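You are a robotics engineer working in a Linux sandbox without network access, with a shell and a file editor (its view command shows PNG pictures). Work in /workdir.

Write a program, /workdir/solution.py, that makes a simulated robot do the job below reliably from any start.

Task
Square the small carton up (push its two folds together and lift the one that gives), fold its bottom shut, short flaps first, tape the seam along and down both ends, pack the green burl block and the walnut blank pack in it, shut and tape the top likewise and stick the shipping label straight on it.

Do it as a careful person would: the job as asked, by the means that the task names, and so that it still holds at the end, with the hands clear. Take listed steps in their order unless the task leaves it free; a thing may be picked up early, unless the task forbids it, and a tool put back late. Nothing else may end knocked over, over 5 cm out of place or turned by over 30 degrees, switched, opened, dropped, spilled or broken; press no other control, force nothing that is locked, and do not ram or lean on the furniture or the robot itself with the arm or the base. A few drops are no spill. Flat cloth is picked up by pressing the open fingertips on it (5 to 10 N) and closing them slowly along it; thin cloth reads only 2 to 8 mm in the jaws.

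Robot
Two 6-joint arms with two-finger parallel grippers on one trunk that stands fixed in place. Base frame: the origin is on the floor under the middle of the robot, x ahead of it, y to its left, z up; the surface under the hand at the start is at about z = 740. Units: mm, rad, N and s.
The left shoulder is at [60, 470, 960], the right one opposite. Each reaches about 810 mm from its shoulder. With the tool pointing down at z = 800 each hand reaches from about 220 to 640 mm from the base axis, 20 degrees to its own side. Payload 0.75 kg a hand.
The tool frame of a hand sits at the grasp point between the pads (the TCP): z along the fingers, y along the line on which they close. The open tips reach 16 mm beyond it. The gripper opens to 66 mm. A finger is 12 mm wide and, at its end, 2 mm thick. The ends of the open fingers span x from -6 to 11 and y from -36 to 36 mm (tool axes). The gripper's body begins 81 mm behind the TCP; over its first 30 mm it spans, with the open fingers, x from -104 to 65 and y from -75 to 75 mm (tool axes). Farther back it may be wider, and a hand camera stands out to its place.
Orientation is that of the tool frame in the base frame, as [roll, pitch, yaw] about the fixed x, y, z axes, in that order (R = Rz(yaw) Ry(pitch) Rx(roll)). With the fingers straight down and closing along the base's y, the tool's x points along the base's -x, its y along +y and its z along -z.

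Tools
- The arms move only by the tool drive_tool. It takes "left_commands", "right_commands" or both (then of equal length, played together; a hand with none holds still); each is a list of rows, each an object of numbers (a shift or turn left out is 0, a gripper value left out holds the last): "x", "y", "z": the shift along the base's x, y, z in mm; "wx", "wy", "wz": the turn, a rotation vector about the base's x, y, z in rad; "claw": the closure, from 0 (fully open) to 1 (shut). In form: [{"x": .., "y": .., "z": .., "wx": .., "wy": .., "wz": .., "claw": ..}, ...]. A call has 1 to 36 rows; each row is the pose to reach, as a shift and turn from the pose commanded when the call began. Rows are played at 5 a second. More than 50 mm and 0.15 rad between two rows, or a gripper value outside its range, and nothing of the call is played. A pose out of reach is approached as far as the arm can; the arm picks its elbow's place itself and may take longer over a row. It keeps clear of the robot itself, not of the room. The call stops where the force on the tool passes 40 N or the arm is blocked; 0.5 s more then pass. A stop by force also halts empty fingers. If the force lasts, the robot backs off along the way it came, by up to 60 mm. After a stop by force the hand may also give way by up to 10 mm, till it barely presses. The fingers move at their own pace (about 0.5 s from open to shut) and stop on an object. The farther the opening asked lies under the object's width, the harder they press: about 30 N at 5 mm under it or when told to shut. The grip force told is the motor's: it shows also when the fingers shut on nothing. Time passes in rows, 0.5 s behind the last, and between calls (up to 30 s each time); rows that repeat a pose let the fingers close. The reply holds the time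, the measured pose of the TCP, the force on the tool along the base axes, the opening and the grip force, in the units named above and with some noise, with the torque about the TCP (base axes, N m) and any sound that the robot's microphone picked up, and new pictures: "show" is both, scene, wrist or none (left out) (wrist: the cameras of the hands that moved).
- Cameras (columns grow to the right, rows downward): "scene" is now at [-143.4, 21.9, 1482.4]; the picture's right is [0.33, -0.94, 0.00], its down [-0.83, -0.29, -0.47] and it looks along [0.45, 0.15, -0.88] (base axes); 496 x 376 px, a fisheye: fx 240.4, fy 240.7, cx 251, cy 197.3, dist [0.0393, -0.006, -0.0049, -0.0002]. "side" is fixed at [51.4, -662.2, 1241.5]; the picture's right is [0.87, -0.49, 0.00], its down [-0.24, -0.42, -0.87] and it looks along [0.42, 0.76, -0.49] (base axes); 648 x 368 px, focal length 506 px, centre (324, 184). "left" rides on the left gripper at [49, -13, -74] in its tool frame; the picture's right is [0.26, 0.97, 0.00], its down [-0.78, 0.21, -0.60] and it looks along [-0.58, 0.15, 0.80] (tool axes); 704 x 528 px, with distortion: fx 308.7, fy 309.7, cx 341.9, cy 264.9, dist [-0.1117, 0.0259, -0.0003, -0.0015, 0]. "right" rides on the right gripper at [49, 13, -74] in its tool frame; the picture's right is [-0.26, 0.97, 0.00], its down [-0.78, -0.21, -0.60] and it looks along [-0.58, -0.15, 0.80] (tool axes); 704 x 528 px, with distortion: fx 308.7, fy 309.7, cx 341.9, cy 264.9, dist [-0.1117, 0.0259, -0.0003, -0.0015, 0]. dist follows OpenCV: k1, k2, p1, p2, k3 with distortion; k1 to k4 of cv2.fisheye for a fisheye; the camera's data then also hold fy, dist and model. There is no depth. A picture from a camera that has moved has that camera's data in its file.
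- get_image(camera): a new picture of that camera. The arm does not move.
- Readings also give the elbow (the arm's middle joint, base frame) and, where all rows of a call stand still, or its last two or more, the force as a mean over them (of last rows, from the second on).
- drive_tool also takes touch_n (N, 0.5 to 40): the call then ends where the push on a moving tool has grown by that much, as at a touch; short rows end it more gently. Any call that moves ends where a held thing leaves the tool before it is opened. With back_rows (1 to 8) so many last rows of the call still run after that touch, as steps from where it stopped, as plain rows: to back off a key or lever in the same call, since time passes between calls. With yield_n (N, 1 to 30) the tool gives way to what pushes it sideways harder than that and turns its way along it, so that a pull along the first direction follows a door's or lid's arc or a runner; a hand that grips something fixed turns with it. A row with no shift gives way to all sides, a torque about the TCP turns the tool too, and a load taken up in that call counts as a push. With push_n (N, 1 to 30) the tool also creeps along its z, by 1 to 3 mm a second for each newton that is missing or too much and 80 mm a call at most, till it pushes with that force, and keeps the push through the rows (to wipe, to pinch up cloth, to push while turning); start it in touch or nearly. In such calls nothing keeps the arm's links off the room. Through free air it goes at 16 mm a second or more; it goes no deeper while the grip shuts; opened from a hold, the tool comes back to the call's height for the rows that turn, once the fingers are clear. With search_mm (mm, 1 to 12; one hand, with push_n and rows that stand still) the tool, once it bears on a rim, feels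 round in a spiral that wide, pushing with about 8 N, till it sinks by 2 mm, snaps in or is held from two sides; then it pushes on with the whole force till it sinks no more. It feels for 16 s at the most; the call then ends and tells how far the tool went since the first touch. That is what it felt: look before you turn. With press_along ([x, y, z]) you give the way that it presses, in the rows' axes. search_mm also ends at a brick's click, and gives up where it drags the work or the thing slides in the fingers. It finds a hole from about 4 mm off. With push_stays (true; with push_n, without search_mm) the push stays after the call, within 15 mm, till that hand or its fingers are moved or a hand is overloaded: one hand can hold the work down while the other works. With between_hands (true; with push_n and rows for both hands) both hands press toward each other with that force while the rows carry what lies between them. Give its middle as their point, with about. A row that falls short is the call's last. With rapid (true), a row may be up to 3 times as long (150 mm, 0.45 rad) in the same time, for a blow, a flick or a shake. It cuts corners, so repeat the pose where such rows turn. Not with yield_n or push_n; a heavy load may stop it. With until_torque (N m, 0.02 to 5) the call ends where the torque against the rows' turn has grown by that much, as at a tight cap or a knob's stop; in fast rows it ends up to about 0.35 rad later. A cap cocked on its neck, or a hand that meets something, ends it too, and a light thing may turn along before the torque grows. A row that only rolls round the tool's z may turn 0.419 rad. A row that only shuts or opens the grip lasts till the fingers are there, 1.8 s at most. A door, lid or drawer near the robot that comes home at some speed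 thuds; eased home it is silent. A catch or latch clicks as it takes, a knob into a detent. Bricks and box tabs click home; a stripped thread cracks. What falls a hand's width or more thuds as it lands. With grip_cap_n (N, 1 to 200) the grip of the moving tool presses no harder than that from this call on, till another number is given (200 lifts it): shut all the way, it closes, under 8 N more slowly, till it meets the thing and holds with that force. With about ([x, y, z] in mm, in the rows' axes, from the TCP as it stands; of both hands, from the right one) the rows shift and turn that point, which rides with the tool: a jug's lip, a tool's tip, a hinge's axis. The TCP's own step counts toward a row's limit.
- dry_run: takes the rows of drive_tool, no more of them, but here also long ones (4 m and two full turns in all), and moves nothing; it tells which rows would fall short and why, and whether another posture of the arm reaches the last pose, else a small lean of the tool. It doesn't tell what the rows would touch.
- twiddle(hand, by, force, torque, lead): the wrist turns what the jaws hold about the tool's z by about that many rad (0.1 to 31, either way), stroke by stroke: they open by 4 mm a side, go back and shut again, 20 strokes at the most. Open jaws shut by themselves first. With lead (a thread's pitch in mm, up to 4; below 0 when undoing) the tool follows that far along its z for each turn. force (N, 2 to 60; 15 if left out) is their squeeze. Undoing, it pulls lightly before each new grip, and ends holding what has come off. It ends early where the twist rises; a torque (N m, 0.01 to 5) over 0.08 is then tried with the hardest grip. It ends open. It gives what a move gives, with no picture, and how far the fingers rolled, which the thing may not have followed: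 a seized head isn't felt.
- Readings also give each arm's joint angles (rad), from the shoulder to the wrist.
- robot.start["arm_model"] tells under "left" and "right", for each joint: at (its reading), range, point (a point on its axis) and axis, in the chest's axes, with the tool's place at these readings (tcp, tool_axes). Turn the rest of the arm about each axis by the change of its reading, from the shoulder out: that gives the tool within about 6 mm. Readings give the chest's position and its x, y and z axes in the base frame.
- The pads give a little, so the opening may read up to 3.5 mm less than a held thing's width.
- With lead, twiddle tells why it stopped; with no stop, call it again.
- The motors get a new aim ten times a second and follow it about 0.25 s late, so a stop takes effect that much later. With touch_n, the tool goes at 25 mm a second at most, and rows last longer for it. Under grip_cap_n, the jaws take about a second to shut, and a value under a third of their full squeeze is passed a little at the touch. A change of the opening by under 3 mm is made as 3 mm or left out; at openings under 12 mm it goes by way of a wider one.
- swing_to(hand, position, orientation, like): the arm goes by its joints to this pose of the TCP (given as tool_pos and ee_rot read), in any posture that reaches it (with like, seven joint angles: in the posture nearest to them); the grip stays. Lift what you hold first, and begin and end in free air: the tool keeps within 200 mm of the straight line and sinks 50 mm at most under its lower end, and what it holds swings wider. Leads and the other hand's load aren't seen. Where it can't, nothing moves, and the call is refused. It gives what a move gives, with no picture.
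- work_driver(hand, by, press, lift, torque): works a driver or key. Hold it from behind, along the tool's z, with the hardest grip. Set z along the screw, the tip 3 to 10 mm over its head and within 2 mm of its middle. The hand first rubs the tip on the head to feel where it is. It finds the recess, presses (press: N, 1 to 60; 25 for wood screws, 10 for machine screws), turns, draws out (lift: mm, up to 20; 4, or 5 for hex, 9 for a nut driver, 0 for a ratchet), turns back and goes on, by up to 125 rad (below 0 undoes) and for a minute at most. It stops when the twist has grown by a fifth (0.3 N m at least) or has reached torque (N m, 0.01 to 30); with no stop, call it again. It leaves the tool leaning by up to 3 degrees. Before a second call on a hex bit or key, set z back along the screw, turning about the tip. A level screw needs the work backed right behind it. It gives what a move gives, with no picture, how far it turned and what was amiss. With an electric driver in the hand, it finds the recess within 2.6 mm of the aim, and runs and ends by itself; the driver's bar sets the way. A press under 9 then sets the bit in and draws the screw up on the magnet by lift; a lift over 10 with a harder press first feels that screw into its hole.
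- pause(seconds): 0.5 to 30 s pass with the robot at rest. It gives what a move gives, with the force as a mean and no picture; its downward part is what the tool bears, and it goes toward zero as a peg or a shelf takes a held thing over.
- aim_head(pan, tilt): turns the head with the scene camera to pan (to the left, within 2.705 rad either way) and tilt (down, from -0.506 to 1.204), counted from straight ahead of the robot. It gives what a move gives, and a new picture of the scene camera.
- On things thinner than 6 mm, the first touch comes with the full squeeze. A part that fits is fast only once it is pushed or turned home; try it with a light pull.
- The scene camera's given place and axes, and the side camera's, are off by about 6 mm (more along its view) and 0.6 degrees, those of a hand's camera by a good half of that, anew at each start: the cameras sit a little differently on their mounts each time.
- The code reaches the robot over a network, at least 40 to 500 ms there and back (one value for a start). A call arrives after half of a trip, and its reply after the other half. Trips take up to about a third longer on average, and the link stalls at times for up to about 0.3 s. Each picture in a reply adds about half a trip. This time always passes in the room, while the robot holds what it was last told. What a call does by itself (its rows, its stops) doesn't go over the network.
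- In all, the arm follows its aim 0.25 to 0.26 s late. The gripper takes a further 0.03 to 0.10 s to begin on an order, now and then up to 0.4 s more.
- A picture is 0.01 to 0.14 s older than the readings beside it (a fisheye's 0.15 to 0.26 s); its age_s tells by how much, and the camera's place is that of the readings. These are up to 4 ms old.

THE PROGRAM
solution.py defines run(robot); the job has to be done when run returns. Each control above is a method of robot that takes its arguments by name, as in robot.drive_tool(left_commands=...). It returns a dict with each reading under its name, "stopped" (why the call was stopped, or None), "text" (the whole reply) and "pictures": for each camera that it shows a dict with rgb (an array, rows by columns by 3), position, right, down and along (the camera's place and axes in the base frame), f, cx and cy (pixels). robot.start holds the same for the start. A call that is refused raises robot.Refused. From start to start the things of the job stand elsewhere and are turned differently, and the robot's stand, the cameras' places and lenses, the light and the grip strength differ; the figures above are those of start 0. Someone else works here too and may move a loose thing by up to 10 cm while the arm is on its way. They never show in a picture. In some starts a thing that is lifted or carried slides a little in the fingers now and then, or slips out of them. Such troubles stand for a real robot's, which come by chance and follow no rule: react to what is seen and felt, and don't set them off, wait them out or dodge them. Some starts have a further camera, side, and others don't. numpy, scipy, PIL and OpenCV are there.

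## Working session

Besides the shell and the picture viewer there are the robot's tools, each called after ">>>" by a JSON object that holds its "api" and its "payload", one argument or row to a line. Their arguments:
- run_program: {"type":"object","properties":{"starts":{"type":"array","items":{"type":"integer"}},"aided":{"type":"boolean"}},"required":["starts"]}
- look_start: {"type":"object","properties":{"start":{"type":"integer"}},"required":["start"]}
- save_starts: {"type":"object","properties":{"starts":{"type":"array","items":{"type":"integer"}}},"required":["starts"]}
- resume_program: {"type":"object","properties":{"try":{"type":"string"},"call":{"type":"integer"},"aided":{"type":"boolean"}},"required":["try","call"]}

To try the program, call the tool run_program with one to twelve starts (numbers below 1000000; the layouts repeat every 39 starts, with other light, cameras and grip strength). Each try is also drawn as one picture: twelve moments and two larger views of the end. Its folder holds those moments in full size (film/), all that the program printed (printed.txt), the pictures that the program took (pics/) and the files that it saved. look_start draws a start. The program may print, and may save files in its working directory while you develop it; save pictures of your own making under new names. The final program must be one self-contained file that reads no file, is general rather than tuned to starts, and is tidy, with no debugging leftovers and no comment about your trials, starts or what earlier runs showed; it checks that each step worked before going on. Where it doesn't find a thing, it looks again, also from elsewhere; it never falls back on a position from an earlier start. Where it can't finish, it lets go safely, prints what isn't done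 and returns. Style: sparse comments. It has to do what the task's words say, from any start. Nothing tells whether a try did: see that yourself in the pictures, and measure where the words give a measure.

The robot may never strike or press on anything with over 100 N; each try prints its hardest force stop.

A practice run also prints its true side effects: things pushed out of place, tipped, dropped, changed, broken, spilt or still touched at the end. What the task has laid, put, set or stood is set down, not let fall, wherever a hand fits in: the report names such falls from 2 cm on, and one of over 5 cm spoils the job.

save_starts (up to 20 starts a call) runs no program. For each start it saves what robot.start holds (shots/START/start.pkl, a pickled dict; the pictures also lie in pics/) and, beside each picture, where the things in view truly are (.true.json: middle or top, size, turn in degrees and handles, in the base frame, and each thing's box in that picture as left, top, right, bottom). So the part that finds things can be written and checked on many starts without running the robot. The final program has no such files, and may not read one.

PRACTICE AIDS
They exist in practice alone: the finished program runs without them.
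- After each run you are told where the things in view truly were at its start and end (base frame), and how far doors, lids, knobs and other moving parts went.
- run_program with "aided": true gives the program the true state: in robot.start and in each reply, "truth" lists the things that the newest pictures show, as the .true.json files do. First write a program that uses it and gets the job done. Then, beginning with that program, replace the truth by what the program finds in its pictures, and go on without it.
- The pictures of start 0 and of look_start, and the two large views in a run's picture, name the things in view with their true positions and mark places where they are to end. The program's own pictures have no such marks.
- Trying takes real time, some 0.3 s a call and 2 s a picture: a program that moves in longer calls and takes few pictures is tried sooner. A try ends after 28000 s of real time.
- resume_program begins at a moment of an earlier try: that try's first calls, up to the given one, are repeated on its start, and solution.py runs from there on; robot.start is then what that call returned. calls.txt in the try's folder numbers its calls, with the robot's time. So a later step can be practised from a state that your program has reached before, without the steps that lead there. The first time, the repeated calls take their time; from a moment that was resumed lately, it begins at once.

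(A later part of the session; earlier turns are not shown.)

```bash
cd /workdir && cat src/c_carton.py src/e_moves.py
```

```text
TABLE = 740.0
LONG, SHORT, DEEP, FLAP, CARD = 220.0, 150.0, 101.0, 76.0, 3.6
LYING = np.array([[0, 0, 1], [1, 0, 0], [0, 1, 0.0]])


def panels(angle=90.0, upper=(0, 0, 0, 0), lower=(0, 0, 0, 0)):
    """Pose and half sizes of the walls, the upper and the lower flaps, each four in the order -y, +x, +y, -x.

    The carton's frame has x along the seam and z along the tube; a panel's z points outward."""
    a = math.radians(angle)
    d = vec(-math.cos(a), math.sin(a), 0) * SHORT / 2
    corners = [-X * LONG / 2 - d, X * LONG / 2 - d, X * LONG / 2 + d, -X * LONG / 2 + d]
    walls, flaps = [], {1: [], -1: []}
    for i in range(4):
        p, q = corners[i], corners[(i + 1) % 4]
        along, half = unit(q - p), np.linalg.norm(q - p) / 2
        out, reach = np.cross(along, Z), DEEP / 2 - CARD * (i % 2)
        walls.append((pose((p + q) / 2 + out * CARD / 2, np.column_stack([along, Z, out])), vec(half, reach, CARD / 2)))
        for s, bends in ((1, upper), (-1, lower)):
            b = math.radians(bends[i])
            up, face = s * Z * math.cos(b) - out * math.sin(b), out * math.cos(b) + s * Z * math.sin(b)
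            middle = (p + q) / 2 + s * Z * reach + up * FLAP / 2 + face * CARD / 2
            flaps[s].append((pose(middle, np.column_stack([np.cross(up, face), up, face])), vec(half - 3, FLAP / 2, CARD / 2)))
    return walls + flaps[1] + flaps[-1]


class Carton:
    """It lies on a long wall, stands on its open flaps, or stands on its shut bottom.

    The state holds x, y, yaw, the walls' angle, a rise and the four upper flaps' angles."""

    def __init__(self, stance, state):
        self.stance, self.state = stance, np.array(state, float)
        x, y, self.yaw, self.angle, rise = self.state[:5]
        self.flaps = self.state[5:]
        self.base = placed(x, y, TABLE + rise, self.yaw)
        a = math.radians(self.angle)
        self.frame = self.base @ {"lying": pose((0, -SHORT / 2 * math.cos(a), CARD + SHORT / 2 * math.sin(a)), LYING),
                                  "on flaps": pose((FLAP + DEEP / 2) * Z), "on bottom": pose((CARD + DEEP / 2) * Z)}[stance]
        self.rim = shifted(self.frame, DEEP / 2 * Z)
        self.lower = np.full(4, 90.0 if stance == "on bottom" else 0.0)
        self.panels = [(self.frame @ T, half) for T, half in panels(self.angle, self.flaps, self.lower)]

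    @staticmethod
    def at(stance, T, flaps=(0, 0, 0, 0), angle=90):
        return Carton(stance, (*T[:2, 3], heading(T), angle, 0, *flaps))

    def bounds(self):
        p = apply(inv(self.base), np.vstack([apply(T, CORNERS * half) for T, half in self.panels]))
        return self.base @ pose((p.max(0) + p.min(0)) / 2), (p.max(0) - p.min(0)) / 2

    def edges(self):
        edges, weights = [], []
        for i, (T, (hx, hy, _)) in enumerate(self.panels[:8 if self.stance == "on bottom" else 12]):
            n, wall = 4 if i % 2 else 6, i < 4
            edges.append(rectangle(T, hx + CARD / 2 * wall, hy + CARD / 2 * wall, (n, 3, n, 0) if wall else (0, 2, n, 2)))
            if wall:
                weights += [abs(self.lower[i]) > 15] * n + [1] * 3 + [abs(self.flaps[i]) > 15] * n
            else:
                weights += [0.6] * 2 + [1] * n + [0.6] * 2
        return np.vstack(edges), np.array(weights, float), [(T, vec(hx - 2, hy - 2 + 2 * (i < 4), 0.4)) for i, (T, (hx, hy, _)) in enumerate(self.panels)]


def tilted(side, tilt, turn=0):
    """Fingers leaning in from the arm's own side. Turn 0 closes along y, 90 has the camera outside, -90 inside."""
    s = SIGN[side]
    return rot(X, s * tilt) @ rot(Z, s * turn) @ DOWN


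def leaning(toward, tilt, camera=-X):
    """Tool axes with the wrist leaning by tilt toward a level direction."""
    return aim(-(Z * math.cos(math.radians(tilt)) + unit(toward) * math.sin(math.radians(tilt))), camera)


def tip(p, R, offset=(0, 0, 16)):
    return pose(np.asarray(p, float) - R @ np.asarray(offset, float), R)


def clearance(path, boxes, parts=HULL[HULL[:, 2] < -70]):
    """How far these parts of the hand (its body, if none are named) stay from the boxes."""
    p = np.array([apply(T, parts[:, :3]) for T in path])
    p = np.linspace(p[:-1], p[1:], 9)
    return min(((outside(p, *box) - parts[:, 3]).min() for box in boxes), default=99.0)


def best(choices, score, enough=0.2):
    """The first choice that scores well enough, or else the least bad one."""
    tried = []
    for choice in choices:
        tried.append((score(choice), choice))
        if tried[-1][0] >= enough:
            break
    return max(tried, key=lambda t: t[0])[1]


def comfort(paths, boxes=()):
    """How well hands can follow their paths; below zero, they strain or graze something."""
    return min(min(e + 9 * min(e, 0), clearance(path, boxes) / 60) for side, path in paths.items() for e in ease(side, path)[:1])


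def easiest(side, paths, boxes=()):
    return best(paths, lambda path: comfort({side: path}, boxes))


def rest(rig, *arms):
    rig.travel({a: pose((270, -420 * SIGN[a.side], 1090), DOWN) for a in arms or (rig.left, rig.right)})


def approach(rig, paths, opening):
    paths = {a: paths[a.side] for a in (rig.left, rig.right)}
    rig.travel({a: posture(a.side, *p) for a, p in paths.items()}, {a: opening for a in paths})
    return paths


def check_grip(arm, low, high, what):
    if not low < arm.opening < high:
        arm.carry()
        raise Failed(f"{what} isn't in the hand")


GAZES = {"left": ((25, 90), (35, 45), (30, 0), (45, -45), (62, -90)), "right": ((15, 90), (20, 0), (45, 0), (45, -90), (70, -90))}


def gazes(side, p, boxes):
    """Poses, with the wrist bent in many ways, in which a hand's camera looks at the point p."""
    home = unit((shoulder(side) - p) * (1, 1, 0))
    aims = [p + back * home + up * Z for up in (0, 35) for back in (0, 40, 80)]
    paths = [easiest(side, ([tip(q, tilted(side, *angles), (-62, 0, 237))] * 2 for q in aims), boxes) for angles in GAZES[side]]
    return [path[0] for path in paths if comfort({side: path}, boxes) > 0]


ON_FLAT = [(x, y, 9) for x in (0, -35, 35, -70, -100) for y in (65, 90, 35)], ((0, -170, 12), (-40, -170, 12))
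ON_SHUT = ((-60, 45, CARD), (0, 55, CARD)), ((60, -45, CARD), (0, -55, CARD))


def drag_paths(C, D, places, boxes, over):
    way = [shifted(C, over * Z), shifted(C, 12 * Z)] + [blend(C, D, s) for s in np.linspace(0, 1, 6)]

    def choices(side, points, tilts):
        home = (shoulder(side) - way[4][:3, 3]) * (1, 1, 0)
        for tilt, place, turn, s in product(tilts, points, (0, -15, 15, 30), (1, -1)):
            toward = rot(Z, turn) @ home
            yield [tip(apply(W, place), leaning(toward, tilt, s * toward)) for W in way]

    return {"left": easiest("left", choices("left", places[0], (28, 36, 43)), boxes), "right": easiest("right", choices("right", places[1], (20, 32)), boxes)}


def drag(rig, C, D, places, boxes, over=60):
    """Slide the carton from the pose C toward D under the fingertips of both hands; returns where it should then be."""
    plans = ((W, drag_paths(C, W, places, boxes, over)) for W in (D, blend(C, D, 0.5)))
    D, paths = best(plans, lambda plan: comfort(plan[1], boxes), 0.03)
    paths = approach(rig, paths, 14)
    rig.drive({a: p[1:2] for a, p in paths.items()})
    shifts = rig.seat({a: p[2] for a, p in paths.items()}, -9 * Z)
    pull = unit(D[:3, 3] - C[:3, 3] + 1e-6) * 4 - 9 * Z
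    rig.drive({a: [shifted(T, d) for T in paths[a][3:]] for a, d in zip(paths, shifts)}, efforts={a: pull for a in paths}, speed=80)
    rig.drive({a: a.away(0, (over - 30) * Z, over * Z) for a in paths})
    rest(rig)
    return D


def fold_at(deg):
    """The right fold in the flat carton's frame when the walls stand at deg, and the way from it to the left fold."""
    a = math.radians(deg)
    p = vec(0, -LONG / 2 - SHORT * math.cos(a), CARD + SHORT * math.sin(a))
    return p, unit(vec(0, LONG / 2, CARD) - p)


def left_stop(C, y, z, tilt=49, side=1):
    return C @ tip((0, y, z), tilted("left", tilt, 90 * side), (-3.5 * side, 0, 16))


def crack_open(rig, C, height):
    """Push the folds together and lift the right one. It gives only if it is pushed a little above the table."""
    L, R = rig.left, rig.right
    ey, edges = C[:3, 1], {L: vec(3.5, 0, 16), R: vec(-3.5, 0, 16)}

    def left(y, z):
        return left_stop(C, y, z, 26, -1)

    def right(y, z, angle=0):
        return C @ tip((0, y, z), tilted("right", 17 * (1 - angle / 55), 90), edges[R])

    def places():
        return [apply(inv(C), apply(a.read, edges[a])) for a in (L, R)]

    rig.travel({L: left(124, 70), R: right(-277, 70)}, {L: 13, R: 13})
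    rig.drive({L: [left(124, 14)], R: [right(-277, 14)]})
    for a in (L, R):
        rig.go(a, shifted(a.goal, -28 * Z), touch_n=4)
    rig.drive({L: [L.goal], R: [R.goal]}, efforts={L: -12 * Z, R: -4 * Z})
    l, r = places()
    rig.trim(R, right(-274, r[2] + height), Z)
    rig.go(R, shifted(R.goal, 36 * ey), speed=30)
    (_, l[1], _), r = places()
    stop = left(*l[1:])
    angles, forces = (2, 5.5, 5.5, 8, 14, 22, 32, 42, 50), (14, 14, 33, 33, 28, 22, 20, 18, 18)
    arc = [right(*(r + fold_at(t)[0] - fold_at(2)[0])[1:], max(t - 6, 0)) for t in angles]
    rig.drive({L: [stop] * 9, R: arc}, speed=35,
              efforts={L: [-f * ey - 14 * Z for f in forces], R: [f * C[:3, :3] @ fold_at(t)[1] for t, f in zip(angles, forces)]})
    snap(rig, 'arc')
    rig.drive({L: [stop] * 3, R: arc[6:3:-1]}, speed=80, efforts={L: [-f * ey - 10 * Z for f in (10, 6, 3)], R: [f * ey for f in (10, 6, 0)]})
    rig.drive({L: [shifted(stop, 15 * ey + 10 * Z), left(150, 70)], R: [shifted(arc[4], -35 * ey), shifted(arc[4], 60 * Z - 55 * ey)]})
    rest(rig)


def fork(C, deg, width=40, back=0):
    """The right hand with a finger on either side of the raised fold."""
    tilt = np.interp(deg, (95, 140), (40, 22))
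    t, a = math.radians(tilt), math.radians(max(deg, 90 - tilt))
    upper = fold_at(deg)[0] + vec(0, width * (math.cos(t) + math.sin(t) / math.tan(a)) - 3, CARD)
    return C @ tip(upper, tilted("right", tilt), (0, width / 2, 16 + back))


def raise_walls(rig, C, angle):
    """Push the raised fold up against the left hand's stop, then pin the carton down and take that hand away."""
    L, R = rig.left, rig.right
    ey, angle = C[:3, 1], max(angle - 4, 10)
    rig.travel({L: left_stop(C, 140, 70), R: shifted(fork(C, angle, back=60), -20 * ey)}, {L: 40, R: 40})
    rig.go(L, left_stop(C, 126, 18))
    rig.go(L, shifted(L.goal, -28 * Z), touch_n=4)
    rig.drive({L: [L.goal], R: [shifted(fork(C, angle, back=angle / 10), -20 * ey)]}, efforts={L: -12 * Z}, speed=60)
    C, stop = shifted(C, 10 * ey + 5 * Z), L.goal
    angles = angle + (97 - angle) * vec(0, 0.07, 0.18, 0.38, 0.6, 0.8, 1)
    forces = [6, 12, 13, 14, 14, 13, 12]
    rig.drive({L: [stop] * 7, R: [fork(C, t) for t in angles]}, speed=70,
              efforts={L: [-0.6 * f * ey - 12 * Z for f in forces], R: [f * C[:3, :3] @ fold_at(t)[1] for t, f in zip(angles, forces)]})
    snap(rig, 'raised')
    for _ in range(7):
        rig.go(R, fork(C, 99), effort=4 * ey - 20 * Z, speed=50)
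        if R.force[2] > 22:
            break
        C = shifted(C, -2.5 * Z)
    snap(rig, 'pinned')
    rig.go(L, *L.away(0, 10 * ey + 12 * Z, 40 * ey + 75 * Z, 190 * ey + 170 * Z))
    snap(rig, 'alone')
    if R.force[2] < 8:
        raise Failed("the carton slid away")
    return C


def overbend(rig, C, seconds):
    """The creases spring back, so the walls are pressed over as far as they go."""
    R, ey = rig.right, C[:3, 1]
    rig.drive({R: [fork(C, t) for t in (107, 116, 125)]}, efforts={R: [4 * ey - f * Z for f in (18, 14, 10)]}, speed=60)
    for angle in np.arange(127.5, 153, 2.5):
        rig.go(R, fork(C, angle), effort=R.effort)
        if R.force[2] > 18:
            break
    rig.call("pause", seconds=seconds)
    snap(rig, 'over %d' % angle)
    rig.go(R, *[fork(C, t) for t in np.linspace(angle, 80, 6)[1:]], fork(C, 80, back=60), speed=80)


def tumble_paths(start, end, width, top, angles, tilts, aside=0):
    """Both hands' ways, and the directions that they squeeze in."""
    way = [(blend(start, end, s) @ pose(R=rot(Y, np.interp(s, (0, 1), angles))), np.interp(s, (0, 1), tilts)) for s in np.linspace(0, 1, 9)]
    way = way[:1] + [(shifted(W, (top - W[2, 3]) * Z), t) for W, t in way] + [(shifted(way[-1][0], -3 * Z), tilts[1])]
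    paths = {a: [W @ tip((aside, -s * width / 2, 0), tilted(a, t, 90)) for W, t in way] for a, s in SIGN.items()}
    inward = {a: np.array([s * W[:3, 1] for W, t in way]) for a, s in SIGN.items()}
    return {a: [shifted(p[0], -d * inward[a][0] + up * Z) for d, up in ((28, 85), (20, 10))] + p for a, p in paths.items()}, inward


def tumble(rig, *plan, squeeze=16):
    """Squeeze the carton between both hands and tip it over about y.

    It goes between two level frames, near which the fingertips hold it; at an angle of 0 the hands lie flat."""
    L, R = rig.left, rig.right
    paths, inward = tumble_paths(*plan)
    paths, inward = approach(rig, paths, 50), {a: inward[a.side] for a in (L, R)}
    rig.drive({a: p[1:2] for a, p in paths.items()})
    rig.drive({a: p[2:3] for a, p in paths.items()}, speed=50)
    rig.drive({a: p[2:3] for a, p in paths.items()}, efforts={a: squeeze * f[0] for a, f in inward.items()})
    state(rig, 'squeezed')
    efforts = {a: squeeze * inward[a] + lift * Z for a, lift in ((L, 5), (R, 1))}
    rig.drive({a: p[3:4] for a, p in paths.items()}, efforts={a: f[1] for a, f in efforts.items()}, speed=120)
    snap(rig, 'up')
    if gap(L.read, R.read)[0] < gap(L.goal, R.goal)[0] - 12:
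        raise Failed("the carton slipped")
    rig.drive({a: p[4:-1] for a, p in paths.items()}, efforts={a: f[2:-1] for a, f in efforts.items()}, speed=120)
    snap(rig, 'turned')
    rig.drive({a: p[-1:] for a, p in paths.items()}, efforts={a: squeeze * f[-1] for a, f in inward.items()}, speed=50)
    rig.drive({a: a.away(0, -25 * f[-1] + 8 * Z, -70 * f[-1] + 130 * Z) for a, f in inward.items()})


def on_flap(B, out, deg, r, off=0.0):
    """A point on the outer face of the flap that looks out along this axis of the rim B, when it is folded in by deg."""
    b = math.radians(deg)
    hinge = out * SHORT / 2 if out[1] else out * LONG / 2 - Z * CARD
    up, face = Z * math.cos(b) - out * math.sin(b), out * math.cos(b) + Z * math.sin(b)
    return apply(B, hinge + up * r + face * CARD + out * off)


def sliding(A, B):
    return [shifted(blend(A, B, s), 14 * Z) for s in np.linspace(0, 1, 7)] + [B]


def flap_grip(stations, angle):
    """The right hand's path for taking the long flap on the -y side and leading the rim through these frames."""
    hinge = pose((0, -SHORT / 2 - CARD / 2, 0), rot(X, -angle))
    way = stations[:1] + [W for A, B in zip(stations, stations[1:]) for W in sliding(A, B)]
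    grips = [hinge @ pose(52 * Z, rot(Z, turn) @ DOWN @ rot(Y, slant)) for slant in (0, -20, 20) for turn in (0, 180)]
    return easiest("right", ([way[0] @ G @ pose(-60 * Z)] + [W @ G for W in way] + [way[-1] @ G @ pose(-60 * Z)] for G in grips))
< truncated lines 306-343 >
...ger = vec(0, np.sign(axes[0][:, 1] @ way) * pad * width / 2, 16)
                choices.append([tip(on_flap(B, out, *step[:3]) - c * shift, A, finger) for step, A in zip(steps, axes)])
        paths[side] = easiest(side, choices)
    return paths


def spread_paths(B):
    steps = [(0, 115, -16, 25), (0, 56, -16, 25)] + [(5 - t, 56, 0, 25 + t / 10) for t in (10, 30, 55, 80)] + [(-30, 58, 0, 28), (-15, 125, 0, 25)]
    return flap_paths(B, Y, steps, 44, -1)


def short_paths(B):
    steps = ((0, 94, 17, 24), (0, 56, 17, 24), (0, 56, 0, 24), (25, 56, 0, 24), (50, 54, 0, 24), (75, 50, 0, 24),
             (100, 46, 0, 24), (125, 48, 0, 18), (145, 50, 0, 12), (160, 50, 0, 10), (125, 48, 0, 18), (95, 48, 0, 24), (20, 70, 0, 24), (-10, 95, 0, 24))
    return flap_paths(B, -X, steps, 36, slants=(10, 15), shift=9)


def long_paths(B, flare):
    steps = [(-flare, 110, 15, 28), (-flare, 56, 15, 28)] + [(t, 56, 0, 28) for t in np.linspace(-flare, 0, 3)]
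    return flap_paths(B, Y, steps + [(25, 56, 0, 30), (50, 52, 0, 36), (72, 46, 0, 42), (92, 40, 0, 44)], 30)


def spread_flaps(rig, B):
    paths = approach(rig, spread_paths(B), 44)
    rig.drive({a: p[1:-2] for a, p in paths.items()}, speed=80, hold=5)
    rig.drive({a: p[-2:] for a, p in paths.items()})


def fold_short_flaps(rig, B, seconds):
    """The flaps are held far down inside until their creases have set."""
    paths = approach(rig, short_paths(B), 36)
    rig.drive({a: p[1:5] for a, p in paths.items()}, speed=80)
    outward = {a: SIGN[a.side] * B[:3, 0] for a in paths}
    rig.drive({a: p[5:10] for a, p in paths.items()}, speed=80,
              efforts={a: [7 * (math.sin(t) * d - math.cos(t) * Z) for t in np.radians([0, 10, 35, 55, 70])] for a, d in outward.items()})
    rig.call("pause", seconds=seconds)
    snap(rig, 'short140')
    rig.drive({a: p[10:] for a, p in paths.items()})


def fold_long_flaps(rig, B, flare):
    paths = approach(rig, long_paths(B, flare), 30)
    rig.drive({a: p[1:-1] for a, p in paths.items()}, speed=80)
    rig.seat({a: p[-1] for a, p in paths.items()}, -12 * Z)
    snap(rig, 'long90')


def straddling(B):
    toward = B[:3, :3] @ rot(Z, -20) @ -X
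    axes = leaning(toward, 28, toward)
    finger = vec(0, 35 * np.sign(axes[:, 1] @ B[:3, 1]), 16)
    steps = ((30, 50, 40), (35, 50, 5), (55, 47, 0), (75, 44, 0), (90, 42, 0))
    return [tip(on_flap(B, Y, *step) - 56 * B[:3, 0], axes, finger) for step in steps]


def straddle(rig, B):
    """Hold both long flaps down with the left hand; the right one lets go."""
    L, R, way = rig.left, rig.right, straddling(B)
    rig.go(L, *L.away(0, 35 * Z + 20 * B[:3, 1], 85 * Z + 25 * B[:3, 1]))
    rig.travel({L: posture("left", *way)}, {L: 66})
    rig.go(L, *way[1:-1], speed=60)
    rig.seat({L: way[-1]}, -16 * Z)
    rig.go(R, *R.away(0, 30 * Z, 90 * Z - 110 * B[:3, 1]))


def block_grip(height, lean=28, along=-30):
    """The hand leans along the block, which it takes off its middle so that the camera fits into the carton."""
    return pose((along, 0, height + 2), leaning(X, lean, X))


def at_block(A, height, boxes, holds=((28, -30), (19, -30))):
    grips = (A @ placed(0, 0, 0, turn) @ block_grip(height, *hold) for hold in holds for turn in (0, 180))
    paths = ([G @ pose(-125 * Z), G, shifted(G, 110 * Z - 20 * X)] for G in grips)
    return best(paths, lambda path: min(comfort({"left": path}, boxes), 0.2 + clearance(path, boxes, HULL) / 60))


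def draw_block(rig, path, shift):
    L = rig.left
    rig.go(L, path[1], speed=80)
    rig.go(L, opening=0, hold=4, grip_cap_n=200)
    check_grip(L, 17, 50, "the block")
    rig.go(L, *(shifted(path[1], d) for d in (6 * Z, shift + 6 * Z, shift)), speed=60)
    rig.go(L, opening=62, hold=2)
    rig.go(L, shifted(path[0], shift))


def packing(B, floor, height):
    """The way over the left flap and down into the middle of the carton, with the block across the seam."""
    G = pose(vec(*B[:2, 3], floor), B[:3, :3] @ rot(Z, 90)) @ block_grip(height)
    top, left = (B[2, 3] + FLAP + 15 - floor) * Z, B[:3, 1]
    return [shifted(G, d) for d in (top + 120 * left, top + 15 * left, top - 60 * Z, 15 * Z, -2 * Z)]


def take_block(rig, path, height):
    L = rig.left
    rig.go(L, path[1], speed=80)
    rig.go(L, opening=0, hold=4, grip_cap_n=200)
    check_grip(L, 17, 50, "the block")
    L.carry(1.5, balls=[(*apply(inv(block_grip(height)), (x, 0, height / 2)), 28) for x in (-45, 0, 45)])
    rig.go(L, path[2])
    hsnap(rig, 'lifted')
    check_grip(L, 17, 50, "the block")


def put_block(rig, path):
    L = rig.left
    rig.travel({L: posture("left", *path)})
    check_grip(L, 17, 50, "the block")
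    rig.go(L, *path[1:-1], speed=85)
    rig.go(L, path[-1], speed=40)
    state(rig, 'down')
    if (L.read - L.goal)[2, 3] > 14:
        raise Failed("the block is caught on something")
    L.carry()
    rig.go(L, opening=62, hold=2)
    rig.go(L, *path[-2::-1])


GUN_BALLS = np.array([(39, 8, 29, 60), (125, -38, 29, 36), (-135, -17, 29, 20), (-95, -17, 29, 20), (-40, -12, 29, 35)], float)
GUN_GRIP = pose((-38, -17, 33), rot(Y, -45) @ rot(Z, 180) @ DOWN)


def turnings(A, B):
    """Ways of sliding the lying gun from A to B."""
    turn = heading(B) - heading(A)
    for lean, roll, by in product((0, -35, 30), (0, 180), (turn, turn - math.copysign(360, turn))):
        a, b = (T @ pose((-40 - 20 * (lean > 0), -17, 33), rot(Y, lean) @ rot(Z, roll) @ DOWN) for T in (A, B))
        way = [pose(a[:3, 3] + s * (b - a)[:3, 3] + 5 * Z, rot(Z, s * by) @ a[:3, :3]) for s in np.linspace(0, 1, 7)]
        yield [shifted(a, 95 * Z), a, *way, b, shifted(b, 80 * Z)]


def turn_gun(rig, way):
    R = rig.right
    rig.go(R, way[1], opening=60, speed=80)
    rig.go(R, opening=0, hold=4, grip_cap_n=200)
    check_grip(R, 15, 32, "the tape gun")
    rig.go(R, *way[2:-1], effort=2 * Z, speed=120)
    rig.go(R, opening=50, hold=2)
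    rig.go(R, way[-1])


def raising(A, G=GUN_GRIP):
    """The hand's way from the lying gun to the hanging one. The nose stays on the table while it would else sink in the jaws."""
    nose, way = apply(A, (150, -17, 0)), []
    for deg in np.linspace(0, 90, 10):
        W = pose(nose, rot(A[:3, 1], deg)) @ pose(-nose) @ A @ G
        way.append(shifted(W, ((A @ G)[:3, 3] - W[:3, 3]) * (0.7, 0.7, 0) + Z * max(deg - 55, 0) * 1.5))
    return [shifted(way[0], 80 * Z), *way, shifted(way[-1], 120 * Z)]


def parking(view, A, C):
    """A place on the bare table for the gun that now lies at A, clear of the work on the carton at C."""
    bare = ((like(view.image, WOOD, 0.12) > 0.4) & (view.hidden == 0)).astype(np.float32)
    rim = np.vstack([ring(ball[:2], ball[3] + 12) for ball in GUN_BALLS])
    right = min(C[1, 3] - 275, -385)
    zones = [(placed(C[0, 3], 0, TABLE, 0), vec(135, -right, 99)), (C, vec(45, 320, 99))]

    def score(B):
        p = on(B, rim)
        own = outside(p, A @ pose((20, -10, 0)), vec(190, 110, 99)) < 0
        taken = np.mean(np.where(own, 0, 1 - view.sample(bare, view.project(p[None]))[0]))
        room = min(0.2 - 3 * taken, *(0.2 + outside(p, *zone).min() / 200 for zone in zones), 0.2 + (p[:, 0].min() - C[0, 3] + 110) / 200)
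        return room if room < 0 else min(room, ease("right", raising(B))[0], ease("right", next(turnings(A, B)))[0])

    spots = [(x, y, yaw) for x in range(390, 601, 30) for y in range(-690, -419, 30) for yaw in range(-155, -94, 15)]
    spots.sort(key=lambda s: np.linalg.norm((vec(*s) - (450, -560, -125)) * (1, 1, 3)))
    return best((placed(x, y, TABLE, yaw) for x, y, yaw in spots), score, 0.17)


def hold_gun(arm, G):
    arm.carry(5, *apply(inv(G), [(20, 0, 29), ROLLER]), np.column_stack([apply(inv(G), GUN_BALLS[:, :3]), GUN_BALLS[:, 3]]))


def take_gun(rig, way):
    R = rig.right
    rig.go(R, way[1], opening=58, speed=80)
    rig.go(R, opening=0, hold=4, grip_cap_n=200)
    check_grip(R, 15, 32, "the tape gun")
    R.carry(3)
    rig.go(R, *way[2:8], speed=100)
    hold_gun(R, GUN_GRIP)
    rig.go(R, *way[8:])
    check_grip(R, 15, 32, "the tape gun")


def put_gun(rig, A, G):
    R, way = rig.right, raising(A, G)
    rig.travel({R: way[-1]})
    rig.go(R, *way[-2:7:-1])
    R.carry(3)
    rig.go(R, *way[7:0:-1], speed=100)
    R.carry()
    rig.go(R, shifted(way[1], -2 * Z))
    rig.go(R, opening=50, hold=2)
    rig.go(R, way[0])


def gun_at(B, x, z, lean, y=0.0):
    """The gun's pose with its roller at x, y, z over the shut carton and its handle leaning toward the far end."""
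    axes = rot(Y, lean) @ np.column_stack([-Z, X, -Y])
    return B @ pose(vec(x, y, z + CARD) - axes @ ROLLER, axes)


def taping(B, G=GUN_GRIP):
    return [gun_at(B, *p) @ G for p in ((110, 40, 10), (150, 15, 12), (152, -55, 12), (0, 12, 10), (-130, 8, -60), (-126, -58, -60), (-170, -45, -20))]


def press_roller(rig, way, force):
    """Bring the roller against a wall. The wrist's torque tells its load better than the arm's force does."""
    R, total, effort = rig.right, np.zeros(3), NO_FORCE
    lever = np.cross(R.goal[:3, :3] @ R.points[1], -way)
    free = R.moment
    for _ in range(14):
        load = (R.moment - free) @ lever / (lever @ lever)
        note('     load %.1f at %.1f' % (load, total @ way))
        if effort.any() and abs(load - force) < 0.5:
            break
        if load > 1.6 and not effort.any():
            step, effort = -load / 0.35, way * force
        else:
            step = np.clip((force - load) / 0.35, -6, 6) if effort.any() else 5
        total += step * way
        rig.go(R, shifted(R.goal, step * way), effort=effort, speed=30)
    else:
        raise Failed("the roller didn't meet the carton")
    return total


def tape_seam(rig, B, G, sight):
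    """Roll up the far wall, along the seam and down the near wall, and cut. Returns the rips heard on these three stretches.

    G is the tool's pose on the gun; sight tells where the gun is seen, if it is."""
    L, R = rig.left, rig.right
    ex, ey = B[:3, 0], B[:3, 1]
    rips = []

    def at(x, z, lean):
        return gun_at(B, x, z, lean) @ G

    def correct():
        nonlocal G
        T = sight(R.goal @ inv(G))
        G = G if T is None else inv(T) @ R.goal

    def seat(x, z, lean, effort):
        nonlocal G
        rig.seat({R: at(x, z, lean)}, effort, short=1)
        G = inv(gun_at(B, x, z, lean)) @ R.goal

    def count():
        rips.append(sum("rip" in s for s in rig.sounds))
        rig.sounds.clear()

    rig.go(R, at(146, 18, 12), at(150, -20, 12), at(148, -58, 12), at(138, -58, 12), speed=100)
    wall = 138 + press_roller(rig, -ex, 5.2) @ ex
    gsnap(rig, 'pressed')
    rig.sounds.clear()
    rig.go(R, at(wall, -22, 12), effort=R.effort, speed=30)
    correct()
    rig.drive({R: [at(wall, -4, 12), at(wall - 2, 10, 12), at(wall - 9, 18, 12)]}, efforts={R: [-5.2 * ex, -4 * ex - Z, -2 * ex - 3 * Z]}, speed=30)
    gsnap(rig, 'edge')
    count()
    correct()
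    rig.go(R, at(min(wall - 9, 106), 16, 12), effort=R.effort)
    seat(97, 12, 10, -7 * Z)
    gsnap(rig, 'on top')
    rig.go(R, at(10, 12, 10), effort=-7 * Z - 2 * ex, speed=50)
    correct()
    seat(5, 12, 10, -7 * Z)
    gsnap(rig, 'half')
    side = tip(apply(B, (0, 58, CARD)), tilted("left", 42, -90))
    rig.go(L, *L.away(0, 25 * Z + 10 * Y - 15 * ex))
    rig.go(L, shifted(side, 40 * Z + 25 * Y - 50 * ex), shifted(side, 15 * Z), opening=40, speed=100)
    rig.seat({L: side}, -18 * Z)
    rig.go(R, at(-80, 12, 6), effort=-7 * Z - 2 * ex, speed=50)
    seat(-85, 12, 5, -7 * Z)
    count()
    gsnap(rig, 'near end')
    rig.drive({R: [at(-97, 12, -4), at(-108, 12, -26), at(-122, 10, -50), at(-136, 4, -60)]}, speed=30,
              efforts={R: [-7 * Z - 2 * ex] * 2 + [-4 * Z - 2 * ex, -2 * Z]})
    rig.go(R, at(-132, -12, -60), speed=30)
    seat(-126, -12, -60, 10 * ex)
    gsnap(rig, 'seated')
    rig.sounds.clear()
    rig.go(R, at(-126, -60, -60), effort=10 * ex, speed=25)
    count()
    gsnap(rig, 'near wall')
    rig.go(R, at(-127, -60, -42), at(-135, -60, -26), effort=8 * ex, speed=30, spin=0.4)
    for x, z, lean in ((-168, -47, -20), (-170, -55, -5), (-175, -62, 8)):
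        if not any("snap" in s for s in rig.sounds) or lean == -20:
            rig.go(R, at(x, z, lean), speed=40)
    rig.go(R, at(-180, 45, -20), gun_at(B, -150, 70, 0, -120) @ G)
    rig.go(L, *L.away(0, 40 * Z, 110 * ey + 110 * Z))
    return rips


def behind(B):
    """A pose in which the right hand's camera looks back at the carton's far end."""
    poses = (B @ pose((110, 0, 0), rot(Z, turn)) @ pose((45, 0, 70), rot(Z, 180) @ DOWN) for turn in (-25, -45, 0, -60))
    return best(poses, lambda T: ease("right", [T])[0])


PINCH = vec(-40, 0, 0)


def label_paths(A, P, boxes):
    """The left hand's ways for drawing the label off the feeder at A and for laying it down at P, free end first."""
    def ways(turn, pitch):
        G = tip(PINCH, rot(Z, turn) @ aim(rot(Y, pitch) @ X, Y))
        back, forth = rot(Z, turn) @ -X, rot(Z, turn) @ X
        reach = (LABEL / 2 - PINCH[:2]) @ np.abs(forth[:2])
        take = [A @ shifted(G, d) for d in (70 * back + 50 * Z, 35 * back + 14 * Z, 5 * Z, 25 * Z - 15 * X, 75 * Z - 50 * X, 130 * Z - 70 * X)]
        lay = [P @ shifted(G, reach * ((1 - math.cos(a)) * forth + math.sin(a) * Z) + up * Z)
               for a, up in zip(np.radians(pitch * vec(1, 1, 0.66, 0.33, 0)), (60, 8, 2, 2, 2))]
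        return take, lay + [P @ shifted(G, d) for d in (9 * Z + 4 * back, 12 * Z + 45 * back, 70 * Z + 70 * back)]

    def score(pair):
        return min(comfort({"left": path}, boxes) for path in pair)

    return best((ways(turn, pitch) for turn in (0, -15, 15, -30, -45, -60) for pitch in (32, 40)), score, 0.12)


def take_label(rig, path):
    L = rig.left
    rig.travel({L: posture("left", *path)}, {L: 42})
    rig.go(L, *path[1:3], speed=60)
    lsnap(rig, 'at label')
    rig.go(L, opening=0, hold=5, grip_cap_n=200)
    lsnap(rig, 'pinched')
    rig.go(L, *path[3:], speed=60)
    L.carry(0.01, balls=[(0, 0, z, 40) for z in (50, 90)])
    lsnap(rig, 'lifted')


def thumb(P, x, z=0.0):
    """The right hand's fingertips side by side on the label."""
    toward = P[:3, :3] @ rot(Z, -35) @ X
    return tip(apply(P, (x, 0, z)), aim(-Z * 0.97 + toward * -0.26, -P[:3, 0]))


def lay_label(rig, path, P):
    L, R = rig.left, rig.right
    rig.travel({L: posture("left", *path)})
    lsnap(rig, 'over')
    rig.go(L, *path[1:5], speed=40)
    lsnap(rig, 'laid')
    L.carry()
    rig.travel({R: thumb(P, 42, 70)}, {R: 44})
    rig.go(R, thumb(P, 42, 16))
    rig.seat({R: thumb(P, 42)}, -10 * Z)
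    lsnap(rig, 'pinned')
    rig.go(L, path[5], opening=14, hold=3)
    rig.go(L, path[6], speed=40)
    rig.go(L, path[7])
    lsnap(rig, 'let go')
    rest(rig, L)


def press_label(rig, P):
    R = rig.right
    for x in (14, -14, -44):
        rig.go(R, R.goal, shifted(R.goal, 16 * Z), thumb(P, x, 16))
        rig.seat({R: thumb(P, x)}, -10 * Z, short=3)
    rig.go(R, *R.away(0, 60 * Z))
```

```bash
cd /workdir && sed -n 240,285p src/e_moves.py
```

```text
    way = stations[:1] + [W for A, B in zip(stations, stations[1:]) for W in sliding(A, B)]
    grips = [hinge @ pose(52 * Z, rot(Z, turn) @ DOWN @ rot(Y, slant)) for slant in (0, -20, 20) for turn in (0, 180)]
    return easiest("right", ([way[0] @ G @ pose(-60 * Z)] + [W @ G for W in way] + [way[-1] @ G @ pose(-60 * Z)] for G in grips))


def take_flap(rig, stations, angle):
    """Returns the tool's pose in the frame of the rim."""
    R, path = rig.right, flap_grip(stations, angle)
    rig.travel({R: posture("right", *path)}, {R: 60})
    rig.go(R, path[1], speed=100)
    rig.go(R, opening=0, hold=6, grip_cap_n=20)
    state(rig, 'flap')
    check_grip(R, 0.8, 12, "the flap")
    return inv(stations[0]) @ path[1]


def slide(rig, G, B):
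    R = rig.right
    rig.go(R, *[W @ G for W in sliding(R.goal @ inv(G), B)], speed=100)
    check_grip(R, 0.8, 12, "the flap")


def release_flap(rig):
    R = rig.right
    rig.go(R, opening=50, hold=3)
    rig.go(R, R.goal @ pose(-65 * Z))


def flap_paths(B, left, steps, width, pad=1, slants=(0, 15, -15, 28, -28), shift=0):
    """Both hands' ways for pushing two opposite flaps with the outer (1) or the inner (-1) finger's pad.

    A step holds the flap's angle, the radius of the touch, a distance off the flap and the tool's tilt."""
    paths = {}
    for side, out in (("left", left), ("right", -left)):
        way, choices = B[:3, :3] @ out, []
        camera = np.cross(Z, way)
        camera *= np.sign(camera @ (shoulder(side) - B[:3, 3]))
        for slant in slants:
            for c in (camera, -camera):
                axes = [leaning(way, step[3], c) @ rot(Y, -slant) for step in steps]
                finger = vec(0, np.sign(axes[0][:, 1] @ way) * pad * width / 2, 16)
                choices.append([tip(on_flap(B, out, *step[:3]) - c * shift, A, finger) for step, A in zip(steps, axes)])
        paths[side] = easiest(side, choices)
    return paths
```

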